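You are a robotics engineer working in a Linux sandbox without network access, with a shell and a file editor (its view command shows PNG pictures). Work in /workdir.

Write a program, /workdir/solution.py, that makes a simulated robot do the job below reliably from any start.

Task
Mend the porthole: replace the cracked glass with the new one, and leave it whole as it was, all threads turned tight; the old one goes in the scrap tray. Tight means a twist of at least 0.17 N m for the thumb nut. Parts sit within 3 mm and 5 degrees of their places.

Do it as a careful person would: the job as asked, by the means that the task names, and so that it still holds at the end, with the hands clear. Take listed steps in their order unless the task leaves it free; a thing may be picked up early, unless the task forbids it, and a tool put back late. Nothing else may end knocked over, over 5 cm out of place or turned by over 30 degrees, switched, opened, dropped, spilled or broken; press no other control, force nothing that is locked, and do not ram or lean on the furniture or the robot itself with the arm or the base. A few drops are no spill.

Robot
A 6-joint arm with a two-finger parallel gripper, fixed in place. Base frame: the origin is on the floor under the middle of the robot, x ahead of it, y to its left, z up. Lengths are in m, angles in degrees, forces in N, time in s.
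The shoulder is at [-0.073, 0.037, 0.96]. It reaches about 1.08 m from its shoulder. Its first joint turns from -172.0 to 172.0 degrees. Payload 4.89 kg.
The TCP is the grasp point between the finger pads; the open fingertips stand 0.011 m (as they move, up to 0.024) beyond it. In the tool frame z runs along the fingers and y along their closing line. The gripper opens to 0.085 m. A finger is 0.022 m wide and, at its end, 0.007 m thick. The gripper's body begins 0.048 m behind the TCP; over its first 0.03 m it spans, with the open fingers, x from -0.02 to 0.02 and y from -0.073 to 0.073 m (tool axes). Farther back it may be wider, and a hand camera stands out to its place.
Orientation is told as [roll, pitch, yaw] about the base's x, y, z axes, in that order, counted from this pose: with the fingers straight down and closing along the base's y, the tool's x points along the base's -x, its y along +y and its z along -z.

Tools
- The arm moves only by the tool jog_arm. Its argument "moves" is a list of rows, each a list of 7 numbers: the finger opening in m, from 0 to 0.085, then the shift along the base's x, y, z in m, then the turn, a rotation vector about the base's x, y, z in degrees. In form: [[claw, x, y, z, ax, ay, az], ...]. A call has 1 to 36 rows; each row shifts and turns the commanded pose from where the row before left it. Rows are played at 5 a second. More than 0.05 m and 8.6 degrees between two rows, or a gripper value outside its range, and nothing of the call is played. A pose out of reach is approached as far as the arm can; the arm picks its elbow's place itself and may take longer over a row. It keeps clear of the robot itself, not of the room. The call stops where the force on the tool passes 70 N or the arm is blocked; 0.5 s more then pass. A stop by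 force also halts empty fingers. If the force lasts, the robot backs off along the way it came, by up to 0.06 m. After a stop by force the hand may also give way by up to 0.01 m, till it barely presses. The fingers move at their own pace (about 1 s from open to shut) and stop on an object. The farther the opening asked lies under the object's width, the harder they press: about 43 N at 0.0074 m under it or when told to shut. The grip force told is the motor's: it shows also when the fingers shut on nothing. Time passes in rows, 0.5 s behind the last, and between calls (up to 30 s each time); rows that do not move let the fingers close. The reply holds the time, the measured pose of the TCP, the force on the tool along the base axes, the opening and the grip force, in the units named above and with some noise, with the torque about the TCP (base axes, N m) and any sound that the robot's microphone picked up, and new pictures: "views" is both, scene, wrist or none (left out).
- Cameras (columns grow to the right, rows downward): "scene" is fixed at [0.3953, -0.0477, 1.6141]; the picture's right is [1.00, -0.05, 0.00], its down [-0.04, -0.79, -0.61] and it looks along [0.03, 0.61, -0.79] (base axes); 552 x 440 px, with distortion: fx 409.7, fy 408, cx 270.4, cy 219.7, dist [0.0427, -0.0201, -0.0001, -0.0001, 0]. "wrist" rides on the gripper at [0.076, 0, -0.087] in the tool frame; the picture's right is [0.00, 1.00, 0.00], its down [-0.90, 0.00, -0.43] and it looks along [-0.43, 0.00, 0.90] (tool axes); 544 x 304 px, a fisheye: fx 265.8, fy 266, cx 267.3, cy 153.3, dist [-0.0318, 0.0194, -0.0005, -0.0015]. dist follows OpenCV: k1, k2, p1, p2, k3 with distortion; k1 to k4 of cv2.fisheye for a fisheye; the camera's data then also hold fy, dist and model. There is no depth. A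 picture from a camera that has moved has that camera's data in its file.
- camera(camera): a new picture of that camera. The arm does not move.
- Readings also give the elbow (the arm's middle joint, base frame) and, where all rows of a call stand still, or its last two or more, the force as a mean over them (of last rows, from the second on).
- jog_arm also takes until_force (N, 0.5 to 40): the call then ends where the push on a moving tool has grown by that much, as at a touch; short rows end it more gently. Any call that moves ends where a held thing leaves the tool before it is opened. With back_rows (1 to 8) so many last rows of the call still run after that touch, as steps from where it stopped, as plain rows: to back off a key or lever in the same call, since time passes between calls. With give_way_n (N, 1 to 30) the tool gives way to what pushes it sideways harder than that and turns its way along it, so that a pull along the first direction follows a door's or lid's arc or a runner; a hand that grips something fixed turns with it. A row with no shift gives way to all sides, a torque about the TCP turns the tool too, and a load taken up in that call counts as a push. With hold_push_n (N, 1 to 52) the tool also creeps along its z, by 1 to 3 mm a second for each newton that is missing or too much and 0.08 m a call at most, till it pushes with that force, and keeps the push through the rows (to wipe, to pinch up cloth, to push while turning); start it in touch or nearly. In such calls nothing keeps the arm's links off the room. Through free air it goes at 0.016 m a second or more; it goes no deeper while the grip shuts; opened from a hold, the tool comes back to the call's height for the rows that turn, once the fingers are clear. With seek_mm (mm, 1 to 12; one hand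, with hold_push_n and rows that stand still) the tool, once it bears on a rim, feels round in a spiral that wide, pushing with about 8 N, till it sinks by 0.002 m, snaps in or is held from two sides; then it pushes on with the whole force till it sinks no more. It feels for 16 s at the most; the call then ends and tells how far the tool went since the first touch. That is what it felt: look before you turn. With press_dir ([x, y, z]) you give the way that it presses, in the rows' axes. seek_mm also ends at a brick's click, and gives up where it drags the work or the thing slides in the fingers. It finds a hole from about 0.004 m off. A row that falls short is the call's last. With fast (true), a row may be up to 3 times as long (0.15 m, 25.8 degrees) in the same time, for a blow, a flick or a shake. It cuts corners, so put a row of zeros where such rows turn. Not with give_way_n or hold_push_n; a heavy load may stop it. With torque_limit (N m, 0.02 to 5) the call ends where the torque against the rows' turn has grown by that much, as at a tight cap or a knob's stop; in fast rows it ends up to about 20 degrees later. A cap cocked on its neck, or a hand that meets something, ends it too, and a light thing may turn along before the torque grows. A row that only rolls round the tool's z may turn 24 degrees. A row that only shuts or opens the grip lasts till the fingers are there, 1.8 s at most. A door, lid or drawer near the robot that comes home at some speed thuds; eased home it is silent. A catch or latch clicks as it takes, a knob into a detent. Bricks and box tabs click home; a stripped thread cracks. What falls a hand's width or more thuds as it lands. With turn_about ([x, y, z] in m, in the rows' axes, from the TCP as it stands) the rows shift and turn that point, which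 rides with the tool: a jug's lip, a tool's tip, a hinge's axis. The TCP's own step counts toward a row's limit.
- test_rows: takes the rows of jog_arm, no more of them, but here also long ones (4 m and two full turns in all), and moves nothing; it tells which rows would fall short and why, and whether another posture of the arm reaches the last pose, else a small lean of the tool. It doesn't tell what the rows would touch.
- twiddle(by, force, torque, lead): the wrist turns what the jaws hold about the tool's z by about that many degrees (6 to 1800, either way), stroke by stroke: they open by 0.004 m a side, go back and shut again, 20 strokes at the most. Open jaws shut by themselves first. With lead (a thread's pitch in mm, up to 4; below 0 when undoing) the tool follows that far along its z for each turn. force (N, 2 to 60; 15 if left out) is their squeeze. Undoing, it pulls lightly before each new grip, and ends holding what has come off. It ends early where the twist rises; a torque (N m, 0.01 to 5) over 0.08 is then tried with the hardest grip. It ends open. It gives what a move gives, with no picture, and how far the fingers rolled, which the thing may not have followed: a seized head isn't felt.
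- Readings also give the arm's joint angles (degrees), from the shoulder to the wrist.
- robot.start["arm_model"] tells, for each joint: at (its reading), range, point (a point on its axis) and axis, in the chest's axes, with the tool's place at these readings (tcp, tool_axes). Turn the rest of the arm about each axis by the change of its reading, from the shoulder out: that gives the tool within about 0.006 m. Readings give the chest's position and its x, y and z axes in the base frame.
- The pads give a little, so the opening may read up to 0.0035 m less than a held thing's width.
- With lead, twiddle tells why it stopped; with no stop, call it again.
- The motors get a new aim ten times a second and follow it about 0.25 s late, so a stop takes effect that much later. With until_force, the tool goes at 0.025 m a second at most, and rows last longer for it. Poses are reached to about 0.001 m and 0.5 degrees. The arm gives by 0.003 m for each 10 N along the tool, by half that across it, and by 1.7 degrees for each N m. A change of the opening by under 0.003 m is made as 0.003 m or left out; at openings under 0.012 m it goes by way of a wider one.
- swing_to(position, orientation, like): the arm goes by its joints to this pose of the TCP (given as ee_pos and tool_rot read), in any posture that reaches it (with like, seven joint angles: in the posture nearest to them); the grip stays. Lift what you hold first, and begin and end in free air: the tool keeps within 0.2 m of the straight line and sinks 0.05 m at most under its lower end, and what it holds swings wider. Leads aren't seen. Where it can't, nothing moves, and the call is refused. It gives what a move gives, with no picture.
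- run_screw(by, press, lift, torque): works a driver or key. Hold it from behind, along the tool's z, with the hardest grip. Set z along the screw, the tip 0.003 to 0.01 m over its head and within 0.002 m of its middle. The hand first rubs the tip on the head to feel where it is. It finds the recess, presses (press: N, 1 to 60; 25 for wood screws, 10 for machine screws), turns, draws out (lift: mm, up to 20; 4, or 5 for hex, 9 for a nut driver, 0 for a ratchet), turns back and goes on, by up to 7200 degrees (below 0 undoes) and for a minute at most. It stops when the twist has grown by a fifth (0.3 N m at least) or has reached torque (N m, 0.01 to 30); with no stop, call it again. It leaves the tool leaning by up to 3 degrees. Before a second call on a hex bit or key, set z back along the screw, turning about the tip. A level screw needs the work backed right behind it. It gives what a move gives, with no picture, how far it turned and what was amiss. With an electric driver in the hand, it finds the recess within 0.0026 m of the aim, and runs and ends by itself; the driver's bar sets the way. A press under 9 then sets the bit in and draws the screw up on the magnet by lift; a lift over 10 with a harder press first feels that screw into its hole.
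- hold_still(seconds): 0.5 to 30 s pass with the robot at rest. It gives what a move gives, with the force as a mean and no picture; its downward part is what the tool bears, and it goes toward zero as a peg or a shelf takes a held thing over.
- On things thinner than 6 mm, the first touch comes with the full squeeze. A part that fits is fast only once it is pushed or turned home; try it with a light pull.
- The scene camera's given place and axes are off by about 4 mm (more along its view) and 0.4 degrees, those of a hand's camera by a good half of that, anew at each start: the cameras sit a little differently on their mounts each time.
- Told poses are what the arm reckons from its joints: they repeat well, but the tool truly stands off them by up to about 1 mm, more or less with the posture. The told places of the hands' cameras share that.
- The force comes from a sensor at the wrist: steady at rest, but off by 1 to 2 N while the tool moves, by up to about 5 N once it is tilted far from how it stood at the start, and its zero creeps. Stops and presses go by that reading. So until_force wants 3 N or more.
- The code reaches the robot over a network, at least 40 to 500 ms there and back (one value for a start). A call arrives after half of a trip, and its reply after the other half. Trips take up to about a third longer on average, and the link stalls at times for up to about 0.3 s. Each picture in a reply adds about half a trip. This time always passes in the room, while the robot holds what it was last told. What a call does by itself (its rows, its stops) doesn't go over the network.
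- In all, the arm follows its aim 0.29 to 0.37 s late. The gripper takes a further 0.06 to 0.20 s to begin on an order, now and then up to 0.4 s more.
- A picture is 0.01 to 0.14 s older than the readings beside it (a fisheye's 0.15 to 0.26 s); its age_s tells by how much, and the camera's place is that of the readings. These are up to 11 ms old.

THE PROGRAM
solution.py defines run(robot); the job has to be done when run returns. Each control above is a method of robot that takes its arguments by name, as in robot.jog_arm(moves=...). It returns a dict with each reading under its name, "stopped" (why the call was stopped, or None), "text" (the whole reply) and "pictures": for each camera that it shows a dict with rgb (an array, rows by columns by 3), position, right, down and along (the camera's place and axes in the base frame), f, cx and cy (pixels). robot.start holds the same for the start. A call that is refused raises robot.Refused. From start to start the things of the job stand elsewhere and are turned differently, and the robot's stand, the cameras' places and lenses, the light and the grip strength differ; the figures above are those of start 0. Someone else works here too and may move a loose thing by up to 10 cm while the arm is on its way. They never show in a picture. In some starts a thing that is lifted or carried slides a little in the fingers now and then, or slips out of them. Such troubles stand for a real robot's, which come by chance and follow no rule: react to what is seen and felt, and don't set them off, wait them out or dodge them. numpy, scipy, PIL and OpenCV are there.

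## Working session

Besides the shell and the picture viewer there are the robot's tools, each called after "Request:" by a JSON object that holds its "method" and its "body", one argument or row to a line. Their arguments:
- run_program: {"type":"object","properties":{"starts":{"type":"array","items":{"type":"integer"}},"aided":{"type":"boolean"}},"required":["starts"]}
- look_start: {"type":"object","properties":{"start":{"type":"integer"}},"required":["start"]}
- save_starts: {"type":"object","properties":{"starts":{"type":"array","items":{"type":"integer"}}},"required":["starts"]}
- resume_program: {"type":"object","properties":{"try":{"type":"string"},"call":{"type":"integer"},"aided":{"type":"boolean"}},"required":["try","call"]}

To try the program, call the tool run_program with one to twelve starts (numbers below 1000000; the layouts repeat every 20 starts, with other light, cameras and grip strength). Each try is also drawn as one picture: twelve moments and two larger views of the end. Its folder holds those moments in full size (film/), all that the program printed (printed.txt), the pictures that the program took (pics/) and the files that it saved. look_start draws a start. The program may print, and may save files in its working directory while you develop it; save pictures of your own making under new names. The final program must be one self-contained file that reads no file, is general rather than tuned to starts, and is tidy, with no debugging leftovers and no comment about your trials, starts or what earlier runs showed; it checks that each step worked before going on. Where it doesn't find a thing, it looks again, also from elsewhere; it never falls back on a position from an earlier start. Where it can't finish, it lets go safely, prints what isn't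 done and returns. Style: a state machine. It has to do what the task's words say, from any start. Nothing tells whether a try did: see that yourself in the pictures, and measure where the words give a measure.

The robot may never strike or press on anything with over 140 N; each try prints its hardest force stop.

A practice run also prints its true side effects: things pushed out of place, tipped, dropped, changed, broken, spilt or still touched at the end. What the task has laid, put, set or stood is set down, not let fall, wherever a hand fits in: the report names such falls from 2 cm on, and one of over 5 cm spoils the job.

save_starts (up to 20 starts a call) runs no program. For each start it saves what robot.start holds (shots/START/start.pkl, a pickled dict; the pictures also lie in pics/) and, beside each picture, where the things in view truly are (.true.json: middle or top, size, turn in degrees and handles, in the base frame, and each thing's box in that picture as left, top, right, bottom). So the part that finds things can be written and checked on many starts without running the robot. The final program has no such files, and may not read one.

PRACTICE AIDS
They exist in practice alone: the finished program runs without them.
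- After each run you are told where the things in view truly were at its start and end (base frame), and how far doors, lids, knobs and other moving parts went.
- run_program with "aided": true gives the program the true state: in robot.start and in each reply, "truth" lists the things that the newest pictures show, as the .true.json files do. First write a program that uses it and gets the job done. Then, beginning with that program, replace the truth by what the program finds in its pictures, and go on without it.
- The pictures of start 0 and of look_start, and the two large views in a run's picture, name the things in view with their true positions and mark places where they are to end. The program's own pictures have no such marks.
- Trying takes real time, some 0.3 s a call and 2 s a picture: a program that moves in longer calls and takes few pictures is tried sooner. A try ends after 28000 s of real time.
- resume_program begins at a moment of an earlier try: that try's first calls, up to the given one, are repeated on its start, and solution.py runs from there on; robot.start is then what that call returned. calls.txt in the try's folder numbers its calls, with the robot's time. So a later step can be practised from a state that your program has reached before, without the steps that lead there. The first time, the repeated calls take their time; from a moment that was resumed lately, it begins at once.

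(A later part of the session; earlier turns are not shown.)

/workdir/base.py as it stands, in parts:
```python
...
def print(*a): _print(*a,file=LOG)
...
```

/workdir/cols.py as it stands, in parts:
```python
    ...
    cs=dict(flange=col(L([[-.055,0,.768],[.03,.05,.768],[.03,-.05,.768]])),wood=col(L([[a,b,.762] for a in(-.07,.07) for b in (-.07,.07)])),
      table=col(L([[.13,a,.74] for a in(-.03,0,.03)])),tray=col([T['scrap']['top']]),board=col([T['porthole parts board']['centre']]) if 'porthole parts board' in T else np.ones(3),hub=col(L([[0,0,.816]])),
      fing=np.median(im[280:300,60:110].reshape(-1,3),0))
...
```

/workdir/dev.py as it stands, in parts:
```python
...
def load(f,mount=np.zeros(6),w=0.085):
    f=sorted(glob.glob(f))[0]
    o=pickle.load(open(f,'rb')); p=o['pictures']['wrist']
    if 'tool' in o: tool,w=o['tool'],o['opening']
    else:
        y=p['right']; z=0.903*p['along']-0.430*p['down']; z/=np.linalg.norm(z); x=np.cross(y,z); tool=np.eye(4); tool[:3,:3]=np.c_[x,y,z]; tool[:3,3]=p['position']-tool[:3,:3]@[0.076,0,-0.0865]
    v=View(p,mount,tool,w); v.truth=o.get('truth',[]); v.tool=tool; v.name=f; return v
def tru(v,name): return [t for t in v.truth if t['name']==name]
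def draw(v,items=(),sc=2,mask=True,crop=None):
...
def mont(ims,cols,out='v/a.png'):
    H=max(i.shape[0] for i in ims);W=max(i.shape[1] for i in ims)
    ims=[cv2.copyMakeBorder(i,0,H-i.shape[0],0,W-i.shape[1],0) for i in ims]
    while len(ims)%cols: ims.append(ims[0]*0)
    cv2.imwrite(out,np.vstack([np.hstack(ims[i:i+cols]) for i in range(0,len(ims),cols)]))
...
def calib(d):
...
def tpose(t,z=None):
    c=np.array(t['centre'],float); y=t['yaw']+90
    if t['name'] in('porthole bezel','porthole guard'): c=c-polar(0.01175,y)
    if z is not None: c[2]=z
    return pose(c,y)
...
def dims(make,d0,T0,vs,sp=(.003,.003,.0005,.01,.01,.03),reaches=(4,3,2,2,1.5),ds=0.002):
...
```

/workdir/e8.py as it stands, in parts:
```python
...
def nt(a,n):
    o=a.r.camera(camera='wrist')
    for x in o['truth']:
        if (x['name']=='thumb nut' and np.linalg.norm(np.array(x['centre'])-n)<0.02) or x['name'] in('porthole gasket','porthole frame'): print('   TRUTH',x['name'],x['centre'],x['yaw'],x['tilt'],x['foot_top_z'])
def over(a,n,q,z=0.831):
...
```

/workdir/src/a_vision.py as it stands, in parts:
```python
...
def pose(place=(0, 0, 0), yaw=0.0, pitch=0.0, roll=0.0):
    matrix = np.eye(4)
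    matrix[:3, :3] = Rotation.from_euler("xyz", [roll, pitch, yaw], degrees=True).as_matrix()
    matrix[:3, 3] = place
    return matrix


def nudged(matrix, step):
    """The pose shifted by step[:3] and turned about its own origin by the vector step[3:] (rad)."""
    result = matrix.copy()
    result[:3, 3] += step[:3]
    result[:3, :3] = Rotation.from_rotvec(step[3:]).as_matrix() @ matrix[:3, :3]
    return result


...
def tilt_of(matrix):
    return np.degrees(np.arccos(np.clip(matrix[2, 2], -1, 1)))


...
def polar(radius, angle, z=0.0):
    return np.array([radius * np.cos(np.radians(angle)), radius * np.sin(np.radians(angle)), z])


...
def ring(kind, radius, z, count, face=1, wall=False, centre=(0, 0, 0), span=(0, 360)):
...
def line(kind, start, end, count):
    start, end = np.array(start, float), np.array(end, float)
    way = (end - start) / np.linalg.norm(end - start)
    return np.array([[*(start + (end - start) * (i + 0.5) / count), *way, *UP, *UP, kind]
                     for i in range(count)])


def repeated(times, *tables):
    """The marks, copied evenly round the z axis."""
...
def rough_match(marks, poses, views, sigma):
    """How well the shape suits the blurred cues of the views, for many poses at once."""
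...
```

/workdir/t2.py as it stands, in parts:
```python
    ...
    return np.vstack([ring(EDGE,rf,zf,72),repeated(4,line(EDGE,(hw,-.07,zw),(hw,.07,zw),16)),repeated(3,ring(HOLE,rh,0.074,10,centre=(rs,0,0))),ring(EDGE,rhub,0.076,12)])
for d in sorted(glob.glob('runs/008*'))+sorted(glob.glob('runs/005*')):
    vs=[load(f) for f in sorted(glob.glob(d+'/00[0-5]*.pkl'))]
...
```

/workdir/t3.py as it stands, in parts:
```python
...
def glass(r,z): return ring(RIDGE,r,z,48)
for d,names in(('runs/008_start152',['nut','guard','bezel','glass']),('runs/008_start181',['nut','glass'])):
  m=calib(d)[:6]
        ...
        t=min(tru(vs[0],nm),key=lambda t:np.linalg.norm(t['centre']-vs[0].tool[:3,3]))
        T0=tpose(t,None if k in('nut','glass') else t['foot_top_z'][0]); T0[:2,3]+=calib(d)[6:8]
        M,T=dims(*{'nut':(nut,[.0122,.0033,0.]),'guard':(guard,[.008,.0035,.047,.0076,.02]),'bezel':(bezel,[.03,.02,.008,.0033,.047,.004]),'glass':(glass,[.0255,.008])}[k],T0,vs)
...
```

View /workdir/v/a.png

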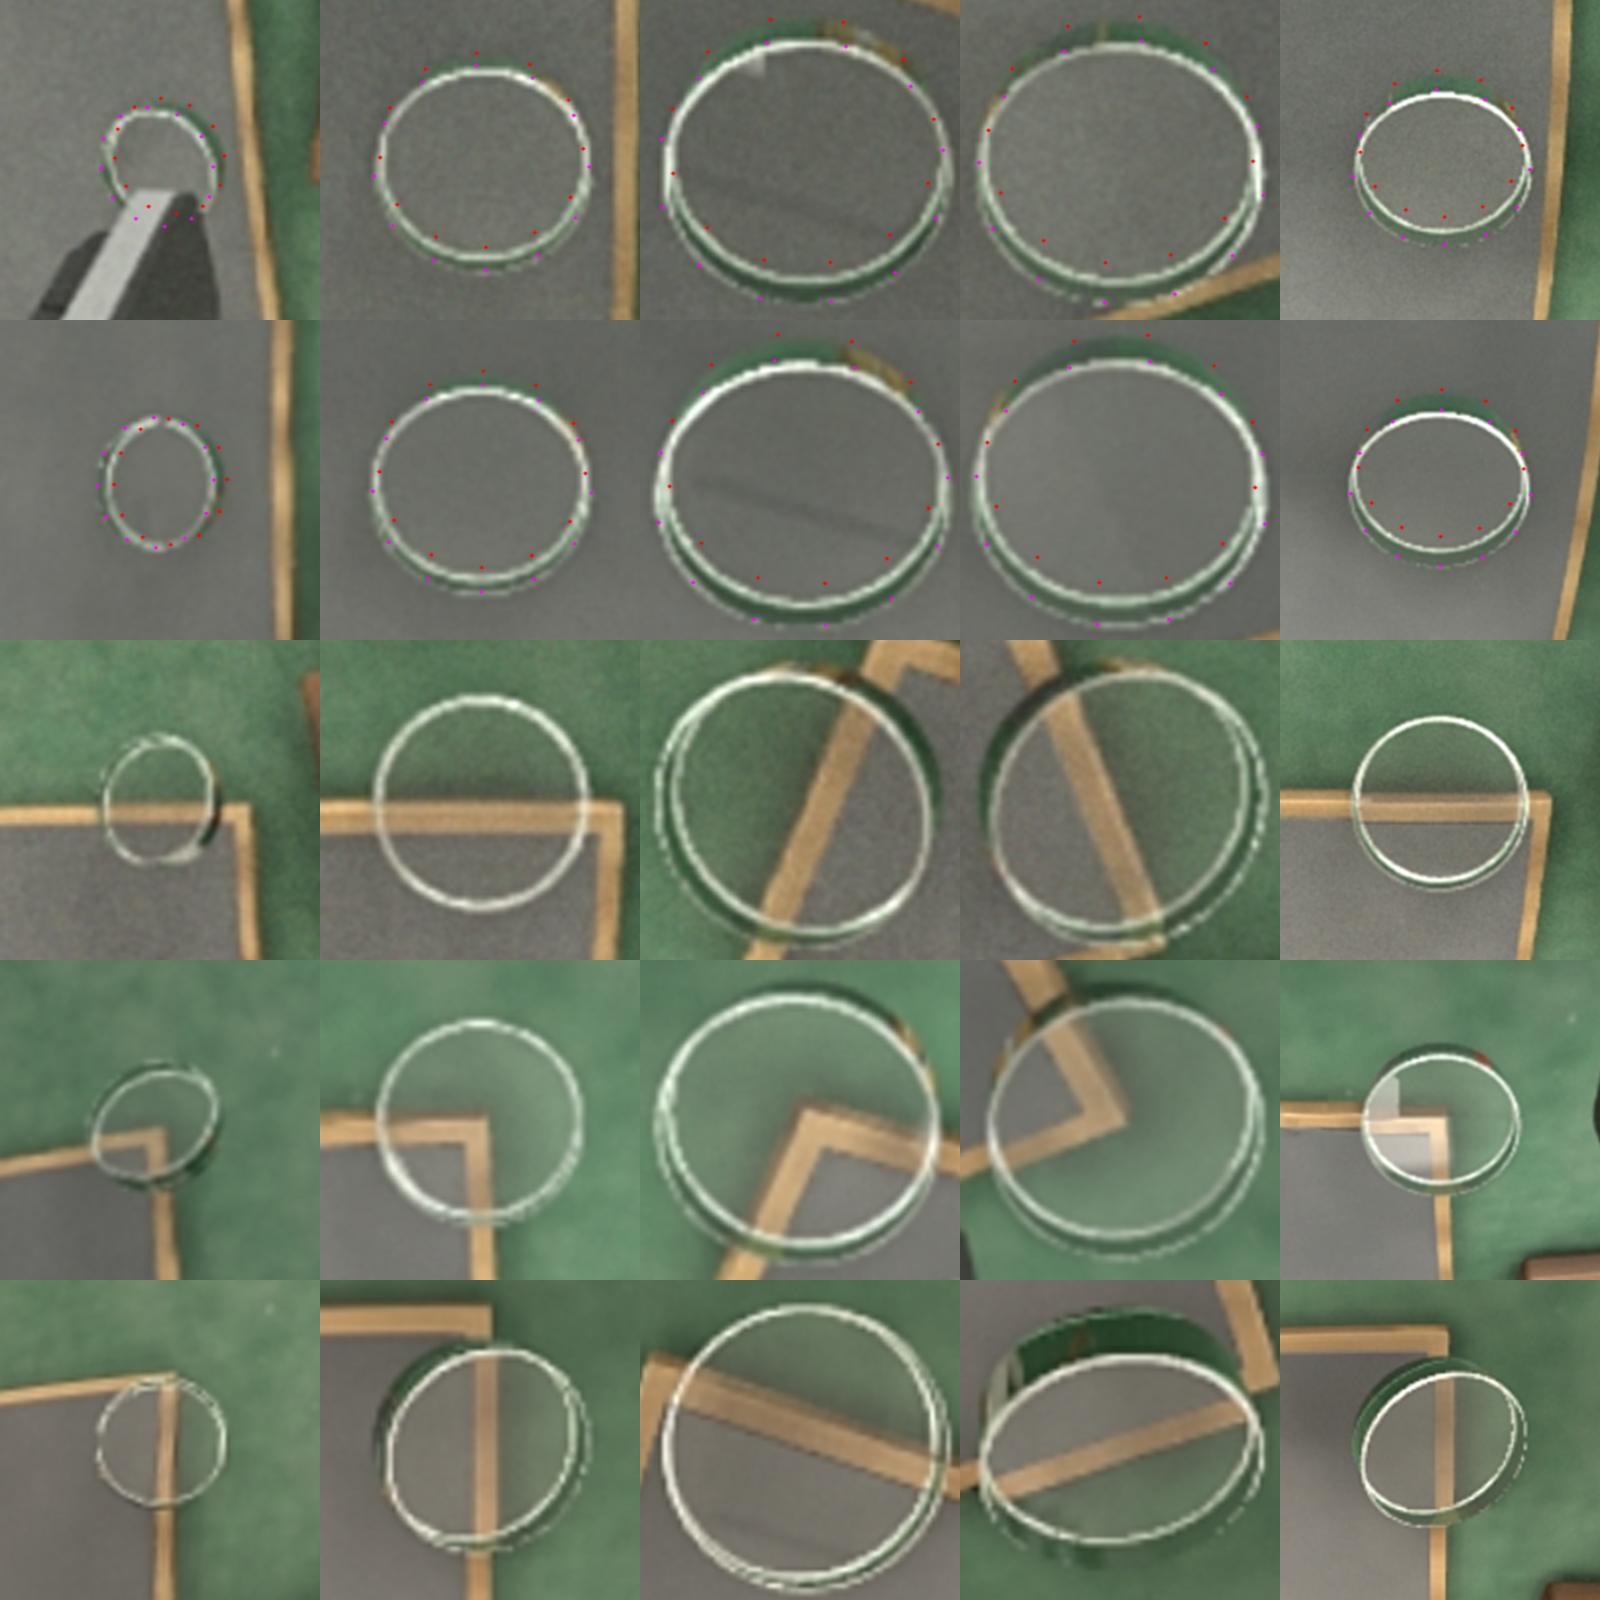

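```bash
cd /workdir && cat > t5.py <<'E'
exec(open('dev.py').read())
def glass(r,r2,z2):
    a=ring(RIDGE,r,0.0075,40); b=ring(RIDGE,r2,z2,40); out=a[:,:3]*[1,1,0]/r
    a[:,6:9]=a[:,9:12]=0.98*out+0.19*UP; b[:,6:9]=b[:,9:12]=-0.98*out+0.19*UP
    return np.vstack([a,b])
ims=[]
for d in sorted(glob.glob('runs/008*')):
    c=calib(d); vs=[load(d+'/%03d*'%n,c[:6]) for n in range(6,11)]; t=tru(vs[0],'glass')[0]; T=tpose(t); T[:2,3]+=c[6:8]
    if t['tilt']:
        P=np.array([nudged(T,np.r_[0,0,0,polar(np.radians(t['tilt']),a)]) for a in range(0,360,15)]); T=P[rough_match(glass(.025,.025,-.002),P,vs,1.5).argmax()]
    M,T=dims(glass,[.025,.025,-.002],T,vs,sp=(.003,.003,.003,.1,.1,.001)); print('   tilt',t['tilt'],round(tilt_of(T),1))
def tray(a,b,z): return repeated(2,line(EDGE,(a,-.045,z),(a,.045,z),12),line(EDGE,(-.045,b,z),(.045,b,z),12))
for d in sorted(glob.glob('runs/008*'))[:4]:
    c=calib(d); vs=[load(d+'/%03d*'%n,c[:6]) for n in (11,)]; t=tru(vs[0],'scrap tray')[0]; T=tpose(t,0.74); T[:2,3]+=c[6:8]
    ims.append(draw(vs[0],[(tray(.06,.065,.032),T)],2,crop=(T[:3,3],120)))
d='runs/008_start137'; c=calib(d)
for n in ('029','028'):
    v=load(d+'/'+n+'*',c[:6]); t=tru(v,'porthole gasket')
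    if t: print(t); T=tpose(t[0],t[0]['foot_top_z'][0]); T[:2,3]+=c[6:8]; ims.append(draw(v,[(np.vstack([ring(EDGE,.029,.008,24),ring(EDGE,.021,.008,24)]),T)],4,crop=(T[:3,3],60)))
mont(ims,3)
E
python3 t5.py
```

```text
008_start110/006_glass.pkl           [ 0.3 -0.3  1.4 -9.7 11.8 -0. ] [25.5 25.3 -0.5] 0.93
   tilt 18 18.6
008_start131/006_glass.pkl           [ 0.1 -1.1  0.5 -9.8 11.1 -0. ] [25.3 25.3 -0.3] 0.93
   tilt 18 18.6
008_start137/006_glass.pkl           [ 0.9  0.4  1.2  0.2 -3.   0. ] [25.5 25.4 -1.5] 0.94
   tilt 0 0.2
008_start152/006_glass.pkl           [-0.3 -0.4  1.  -0.3 -3.1  0. ] [25.4 25.5 -1.7] 0.91
   tilt 0 0.2
008_start168/006_glass.pkl           [ 0.6 -0.4  1.1 -0.7 -2.9 -0. ] [25.3 25.5 -1.3] 0.95
   tilt 0 0.2
008_start181/006_glass.pkl           [-0.4 -0.9  1.3 -2.7 -5.1  0. ] [25.3 25.4 -1.3] 0.96
   tilt 0 0.3
008_start22/006_glass.pkl            [-0.1 -0.3  0.9  0.6 -4.3 -0. ] [25.3 25.7 -1.7] 0.92
   tilt 17 17.2
008_start43/006_glass.pkl            [-0.1 -0.3 -0.1  1.1 -1.7  0. ] [25.3 25.4 -1.2] 0.94
   tilt 18 18.1
008_start65/006_glass.pkl            [ 0.4 -0.8  2.4 -0.1 39.  -0. ] [25.4 25.4 -1.4] 0.93
   tilt 15 15.2
008_start87/006_glass.pkl            [ 0.3 -0.6  0.3 -9.7  6.6  0. ] [25.4 25.3 -0.4] 0.95
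   tilt 18 18.6
[{'name': 'porthole gasket', 'centre': [0.61, 0.575, 0.783], 'size': [0.058, 0.058, 0.008], 'yaw': -100.0, 'tilt': 0, 'foot_top_z': [0.779, 0.787]}]
[{'name': 'porthole gasket', 'centre': [0.61, 0.575, 0.783], 'size': [0.058, 0.058, 0.008], 'yaw': -100.0, 'tilt': 0, 'foot_top_z': [0.779, 0.787]}]
```

View /workdir/v/a.png

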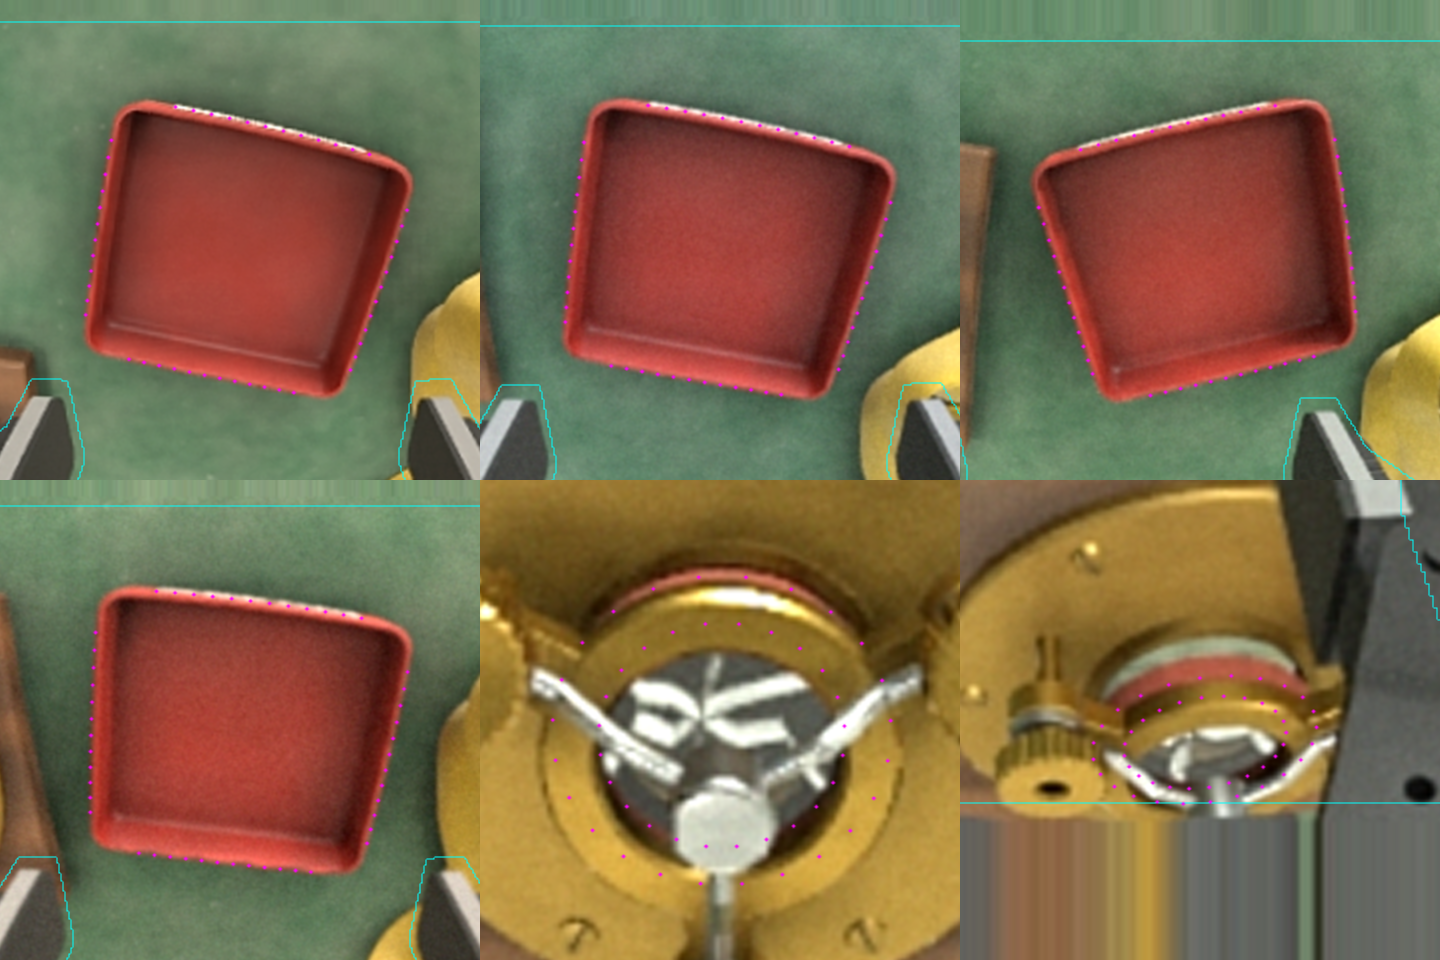

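```bash
cd /workdir && cat e8.py && python3 - <<'E'
import re
out=[];cur=''
for l in open('runs/009_start152/log.txt'):
    m=re.match(r'(\S+) t=(\S+) \[(.*?)\] \[(.*?)\] F \[(.*?)\] T \[(.*?)\] w (\S+)',l)
    if m:
        tag=m[1]; yaw=m[4].split(', ')[2]; T=m[6].split(', ')[2]; Fz=m[5].split(', ')[2]
        if tag!=cur: out.append('\n'+tag+' z='+m[3].split(', ')[2]+' '); cur=tag
        out.append('%d:%d/%d '%(float(yaw),round(100*float(T)),round(float(Fz))))
    elif 'TRUTH' in l: pass
print(''.join(out)[:7000])
E
```

```text
def prof(a,step,n,stop=9,w=0.0):
    out=[]
    for k in range(n):
        o=a.r.jog_arm(moves=[[w,0,0,0,0,0,step]]); a.last=o
        out.append('%.0f:%.2f'%(o['tool_rot'][2],o['wrist_torque'][2]))
        x=[l for l in o['text'].split('\n') if 'sound' in l or 'heard' in l or 'crack' in l]
        if x: out.append(str(x))
        if abs(o['wrist_torque'][2])>stop: break
    a.sync(); print('PROF',' '.join(out))
def nt(a,n):
    o=a.r.camera(camera='wrist')
    for x in o['truth']:
        if (x['name']=='thumb nut' and np.linalg.norm(np.array(x['centre'])-n)<0.02) or x['name'] in('porthole gasket','porthole frame'): print('   TRUTH',x['name'],x['centre'],x['yaw'],x['tilt'],x['foot_top_z'])
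def over(a,n,q,z=0.831):
    a.rows([[0.034,0,0,0,0,0,0]],'open'); a.move([a.p[0],a.p[1],0.86]); a.move([n[0],n[1],0.86]); a.roll_to(q); a.move([n[0],n[1],z],step=0.02)
def run(robot):
    a=Arm(robot); o=robot.camera(camera='wrist'); a.truth=o['truth']
    nuts=[np.array(x['centre']) for x in a.things('thumb nut')]
    for n in nuts:
        over(a,n,-160); a.rows([[0,0,0,0,0,0,0]],'grip'); prof(a,-6,53,0.27); nt(a,n)
    for n in nuts:
        over(a,n,-100); a.rows([[0,0,0,0,0,0,0]],'grip'); prof(a,-4,40,0.27); nt(a,n)
    n=nuts[0]
    over(a,n,100); a.rows([[0,0,0,0,0,0,0]],'grip'); prof(a,4,12); prof(a,20,5); nt(a,n)
    a.rows([[0,0,0,0,0,0,-5]]*36,'tl',torque_limit=0.12); nt(a,n);  prof(a,-3,20,0.27); nt(a,n)
    a.rows([[0.034,0,0,0,0,0,0]],'open'); a.move([n[0],n[1],0.9])
    for d in (0.00004,0.00006,0.00014):
        a.rows([[0.034,d,0,0,0,0,0.04]]*36,'round %g'%d)

open z=0.8598 5:1/0 
move z=0.8598 5:1/1 5:3/1 
roll z=0.8601 -175:2/1 
move z=0.8309 -175:3/1 
grip z=0.831 -175:3/1 
open z=0.8309 148:2/0 
move z=0.8602 148:0/1 148:1/0 
roll z=0.8607 -170:0/0 
move z=0.8313 -170:2/1 
grip z=0.8315 -170:3/2 
open z=0.8316 177:2/0 
move z=0.8596 177:1/0 177:2/0 
roll z=0.8594 -176:1/1 
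move z=0.8305 -176:3/1 
grip z=0.8305 -176:0/2 
open z=0.8304 153:1/1 
move z=0.8608 153:0/0 153:2/0 
roll z=0.8603 124:1/1 
move z=0.8314 124:2/1 
grip z=0.8312 124:2/1 
open z=0.8311 76:1/0 
move z=0.8599 76:1/0 76:1/1 
roll z=0.8604 129:0/1 
move z=0.8307 129:2/1 
grip z=0.8313 129:2/1 
open z=0.8312 117:2/0 
move z=0.86 117:0/0 117:1/0 
roll z=0.8597 123:1/0 
move z=0.8305 123:2/1 
grip z=0.8309 123:6/1 
open z=0.8309 95:1/1 
move z=0.8598 95:1/1 95:2/1 
roll z=0.8601 -75:2/1 
move z=0.8309 -75:0/1 
grip z=0.8309 -75:6/2 
tl z=0.831 -25:-4/0 
open z=0.8308 -73:1/1 
move z=0.9 -73:0/0 
```

```bash
cd /workdir && grep -E "PROF|TRUTH|^tl" runs/009_start152/log.txt | cut -c1-900; grep -E "round|stroke5|TRUTH (six|round|end)" runs/008_start152/log.txt | cut -c1-330 | tail -22
```

```text
PROF 178:0.05 172:0.05 167:0.06 161:0.12 155:0.18 149:0.34
   TRUTH porthole frame [0.639, 0.428, 0.774] -85.0 0 [0.74, 0.809]
   TRUTH porthole gasket [0.639, 0.428, 0.783] -85.0 0 [0.779, 0.787]
   TRUTH thumb nut [0.686, 0.432, 0.807] -134.0 0 [0.8, 0.814]
PROF -176:0.06 178:0.35
   TRUTH porthole frame [0.639, 0.428, 0.774] -85.0 0 [0.74, 0.809]
   TRUTH porthole gasket [0.639, 0.428, 0.783] -85.0 0 [0.779, 0.787]
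   TRUTH thumb nut [0.612, 0.466, 0.807] -103.0 0 [0.8, 0.814]
PROF 178:0.12 172:0.16 166:0.18 160:0.18 154:0.29
   TRUTH porthole frame [0.639, 0.428, 0.774] -85.0 0 [0.74, 0.809]
   TRUTH porthole gasket [0.639, 0.428, 0.783] -85.0 0 [0.779, 0.787]
   TRUTH thumb nut [0.619, 0.385, 0.807] 25.0 0 [0.8, 0.814]
PROF 121:0.27 117:0.20 112:0.08 108:0.11 105:0.13 100:0.14 96:0.13 92:0.17 88:0.18 85:0.21 81:0.26 77:0.32
   TRUTH porthole frame [0.639, 0.428, 0.774] -85.0 0 [0.74, 0.809]
   TRUTH porthole gasket [0.639, 0.428, 0.783] -85.0 0 [0.779, 0.787]
   TRUTH thumb nut [0.686, 0.432, 0.807] -176.0 0 [0.8, 0.814]
PROF 126:0.11 122:0.24 118:0.34
   TRUTH porthole frame [0.639, 0.428, 0.774] -85.0 0 [0.74, 0.809]
   TRUTH porthole gasket [0.639, 0.428, 0.783] -85.0 0 [0.779, 0.787]
   TRUTH thumb nut [0.612, 0.466, 0.807] -105.0 0 [0.8, 0.814]
PROF 120:0.27 116:0.27 111:0.19 107:0.12 103:0.10 99:0.27 96:0.42
   TRUTH porthole frame [0.639, 0.428, 0.774] -85.0 0 [0.74, 0.809]
   TRUTH porthole gasket [0.639, 0.428, 0.783] -85.0 0 [0.779, 0.787]
   TRUTH thumb nut [0.618, 0.385, 0.807] 24.0 0 [0.8, 0.814]
PROF -72:-0.12 -68:-0.19 -64:-0.18 -60:-0.17 -56:-0.11 -52:-0.10 -48:-0.08 -44:-0.07 -40:-0.07 -36:-0.05 -32:-0.27 -28:-0.07
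PROF -8:-0.03 12:-0.02 32:-0.01 52:-0.02 72:-0.02
   TRUTH porthole frame [0.639, 0.428, 0.774] -85.0 0 [0.74, 0.809]
   TRUTH porthole gasket [0.639, 0.428, 0.783] -85.0 0 [0.779, 0.788]
   TRUTH thumb nut [0.685, 0.431, 0.808] -34.0 0 [0.801, 0.815]
tl t=832.3 [0.6849, 0.4315, 0.831] [-0.1, -0.2, -25.4] F [-0.5, 0.1, 0.5] T [0.03, -0.12, -0.04] w 0.0241 43.6 q 24.5 50.0 stopped in row 21: the torque grew by the amount asked; the commanded pose is now the meas
   TRUTH porthole frame [0.639, 0.428, 0.774] -85.0 0 [0.74, 0.809]
   TRUTH porthole gasket [0.639, 0.428, 0.783] -85.0 0 [0.779, 0.788]
   TRUTH thumb nut [0.685, 0.431, 0.807] -131.0 0 [0.8, 0.814]
PROF -28:0.23 -31:0.23 -34:0.06 -37:0.09 -40:0.09 -43:0.10 -46:0.10 -49:0.11 -52:0.15 -55:0.16 -58:0.18 -61:0.18 -64:0.20 -67:0.22 -70:0.26 -73:0.35
   TRUTH porthole frame [0.639, 0.428, 0.774] -85.0 0 [0.74, 0.809]
   TRUTH porthole gasket [0.639, 0.428, 0.783] -85.0 0 [0.779, 0.787]
   TRUTH thumb nut [0.685, 0.431, 0.807] -175.0 0 [0.8, 0.814]
stroke5 t=98.8 [0.6871, 0.4305, 0.839] [0.1, -0.1, -168.3] F [0.0, -1.2, -0.1] T [0.01, -0.03, -0.03] w 0.0248 35.7 q 24.3 -167.4 
stroke5 t=176.0 [0.6136, 0.4651, 0.8388] [0.1, 0.0, -163.6] F [2.3, -2.3, 0.4] T [0.12, -0.11, -0.04] w 0.0248 43.1 q 29.4 -167.0 
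stroke5 t=254.4 [0.6206, 0.384, 0.8394] [0.2, 0.4, -169.5] F [2.1, -0.7, 0.4] T [-0.06, -0.1, -0.03] w 0.0248 43.3 q 23.2 -167.4 
stroke5 t=487.5 [0.6873, 0.4305, 0.8316] [0.0, 0.0, -142.7] F [2.9, -0.2, 0.5] T [-0.08, -0.05, 0.02] w 0.0245 42.9 q 24.3 167.1 
TRUTH six [('asket', [0.64, 0.427, 0.783], -85.0, 0), ('b nut', [0.687, 0.431, 0.808], -131.0, 0)]
stroke5 t=563.6 [0.6134, 0.4651, 0.8297] [0.0, -0.1, -137.9] F [3.3, -0.4, 2.9] T [-0.12, 0.05, 0.03] w 0.0245 42.7 q 29.4 167.3 
TRUTH six [('asket', [0.64, 0.427, 0.783], -85.0, 0), ('b nut', [0.687, 0.431, 0.808], -131.0, 0), ('b nut', [0.613, 0.466, 0.808], -126.0, 0)]
stroke5 t=639.2 [0.6193, 0.3852, 0.8264] [-0.3, 0.1, -63.0] F [-1.5, 0.5, 1.7] T [0.0, -0.19, 0.07] w 0.0248 43.0 q 23.1 86.1 stopped in row 14: the torque grew by the amount asked; the commanded pose is now the meas
TRUTH six [('asket', [0.639, 0.428, 0.783], -86.0, 0), ('b nut', [0.686, 0.432, 0.808], -132.0, 0), ('b nut', [0.612, 0.466, 0.808], -127.0, 0), ('b nut', [0.619, 0.385, 0.808], -58.0, 0)]
round0 t=659.1 [0.686, 0.4309, 0.8312] [0.1, -0.1, -140.0] F [2.2, -1.2, 0.7] T [0.07, -0.12, 0.04] w 0.0248 43.0 q 24.4 164.4 
TRUTH round [('asket', [0.639, 0.428, 0.783], -86.0, 0), ('b nut', [0.686, 0.432, 0.808], -101.0, 0), ('b nut', [0.612, 0.466, 0.808], -127.0, 0), ('b nut', [0.619, 0.385, 0.808], -58.0, 0)]
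round0 t=682.0 [0.6126, 0.4658, 0.8324] [0.3, -0.1, -134.7] F [3.3, -0.6, 0.3] T [0.08, -0.01, 0.05] w 0.0245 43.3 q 29.6 164.3 
TRUTH round [('asket', [0.639, 0.428, 0.783], -85.0, 0), ('b nut', [0.686, 0.432, 0.808], -101.0, 0), ('b nut', [0.612, 0.466, 0.807], -92.0, 0), ('b nut', [0.619, 0.385, 0.808], -58.0, 0)]
round0 t=702.6 [0.6193, 0.3845, 0.8332] [0.1, -0.1, -56.0] F [-1.0, 0.3, 1.1] T [0.0, -0.14, -0.06] w 0.0248 42.6 q 23.2 79.1 stopped in row 28: the torque grew by the amount asked; the commanded pose is now the meas
TRUTH round [('asket', [0.639, 0.428, 0.783], -85.0, 0), ('b nut', [0.686, 0.432, 0.808], -101.0, 0), ('b nut', [0.612, 0.466, 0.807], -92.0, 0), ('b nut', [0.619, 0.385, 0.807], 55.0, 0)]
TRUTH end [('asket', [0.639, 0.428, 0.783], -85.0, 0), ('b nut', [0.686, 0.432, 0.808], -101.0, 0), ('b nut', [0.612, 0.466, 0.807], -92.0, 0), ('b nut', [0.619, 0.385, 0.807], 55.0, 0)]
```

```bash
cd /workdir && cat > t6.py <<'E'
exec(open('dev.py').read())
ims=[]
def nut(ro,zd,rb,rh): return np.vstack([ring(EDGE,ro,zd,24,face=-1,wall=True),ring(HOLE,rh,-.007,10,face=-1),ring(EDGE,rb,-.007,16,face=-1),ring(EDGE,ro,.007,24,wall=True)])
d='runs/008_start181'; c=calib(d)
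vs=[load(d+'/%03d*'%n,c[:6]) for n in (63,64,40,41)]
t=[t for t in tru(vs[1],'thumb nut') if t['tilt']>90][0]; print(t); T=tpose(t)@pose(roll=180); T[:2,3]+=c[6:8]
M,T=dims(nut,[.012,-.002,.0065,.0033],T,vs)
for v in vs: ims.append(draw(v,[(M,T)],6,crop=(T[:3,3],33)))
d='runs/002_start0'; v=load(d+'/004*'); t=tru(v,'porthole frame')[0]
ims.append(draw(v,[],6,crop=(np.array(t['centre'])+polar(.047,t['yaw']+210,.03),33)))
ims.append(draw(v,[],6,crop=(np.array(t['centre'])+polar(.0,t['yaw']+210,.03),33)))
v=load('runs/005_start0/013*'); ims.append(draw(v,[],6,crop=(np.array(t['centre'])+polar(.035,t['yaw']+210,.03),33)))
def board(a,z,b): return repeated(4,line(EDGE,(a,-.105,z),(a,.105,z),16),line(EDGE,(b,-.1,z),(b,.1,z),16))
for d in sorted(glob.glob('runs/008*'))[:4]:
    c=calib(d); vs=[load(d+'/%03d*'%n,c[:6]) for n in (0,1,6,7,8)]; t=tru(vs[0],'porthole parts board')[0]; T=tpose(t,0.74); T[:2,3]+=c[6:8]
    M,T=dims(board,[.115,.01,.109],T,vs)
ims.append(draw(vs[1],[(M,T)],2,crop=(T[:3,3],99)))
mont(ims,4)
E
python3 t6.py; python3 -c "
import pickle;s=pickle.load(open('/workdir/shots/0/start.pkl','rb'));print(s['arm_model']);print([k for k in s]);print(s['text'])"
```

```text
{'name': 'thumb nut', 'centre': [0.609, 0.398, 0.767], 'size': [0.025, 0.025, 0.014], 'yaw': 91.0, 'tilt': 180, 'foot_top_z': [0.76, 0.774]}
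008_start181/063_nut_far.pkl         [ -0.2  -0.6   0.9   0.5 -15.6  -0.5] [12.5 -1.2  6.9  2.9] 0.45
008_start110/000_survey.pkl          [ 0.7  0.2 -0.1 -0.9 -0.9  0.5] [115.    8.5 109.1] 0.89
008_start131/000_survey.pkl          [ 0.2 -0.6 -0.1 -0.7  2.6 -1. ] [115.2   8.7 108.9] 0.80
008_start137/000_survey.pkl          [ 1.1  0.3 -0.  -3.7  0.4  6.5] [114.4   9.5 108.7] 0.86
008_start152/000_survey.pkl          [-0.9 -0.5 -0.1 -1.1 -1.2  0.4] [114.9   8.4 108.8] 0.81
{'at': [74.47, -8.1, 0.0, 106.48, 98.46, 90.01, 74.43], 'range': [[-170.0, 170.0], [-95.0, 112.0], [0.0, 0.0], [2.0, 164.0], [-66.0, 273.0], [-170.0, 170.0], [-175.0, 175.0]], 'point': [[0.06, 0.0, 0.0], [-0.073, 0.037, 0.0], [-0.073, 0.037, 0.0], [0.0372, -0.0558, 0.4208], [0.1411, 0.3178, 0.3637], [0.0187, 0.3518, 0.3637], [0.0455, 0.4483, 0.2638]], 'axis': [[0.0, 0.0, 1.0], [-0.9635, 0.2678, 0.0], [0.0, 0.0, 0.0], [-0.9635, 0.2678, 0.0], [0.9635, -0.2678, 0.0], [-0.2678, -0.9635, -0.0015], [0.0005, 0.0014, -1.0]], 'slides': [False, False, False, False, False, False, False], 'tcp': [0.0456, 0.4485, 0.1218], 'tool_axes': [[-1.0, -0.0007, -0.0005], [-0.0007, 1.0, 0.0014], [0.0005, 0.0014, -1.0]]}
['stopped', 'text', 'time', 'ee_pos', 'tool_rot', 'ft_force', 'wrist_torque', 'width', 'grip_force', 'joint angles', 'elbow', 'chest position', 'chest axes', 'pictures', 'arm_model']
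time: 0.0
ee_pos: [0.0459, 0.4484, 1.0818]
tool_rot: [0.1, 0.0, 0.0]
ft_force: [0.1, 0.2, -0.3]
wrist_torque: [-0.03, 0.0, 0.0]
width: 0.0851
grip_force: 0.1
joint angles: [74.5, -8.1, 0.0, 106.5, 98.5, 90.0, 74.4]
elbow: [0.0371, -0.056, 1.381]
chest position: [0.0001, 0.0, 0.96]
chest axes: [[1.0, 0.0, 0.0], [0.0, 1.0, 0.0], [0.0, 0.0, 1.0]]
```

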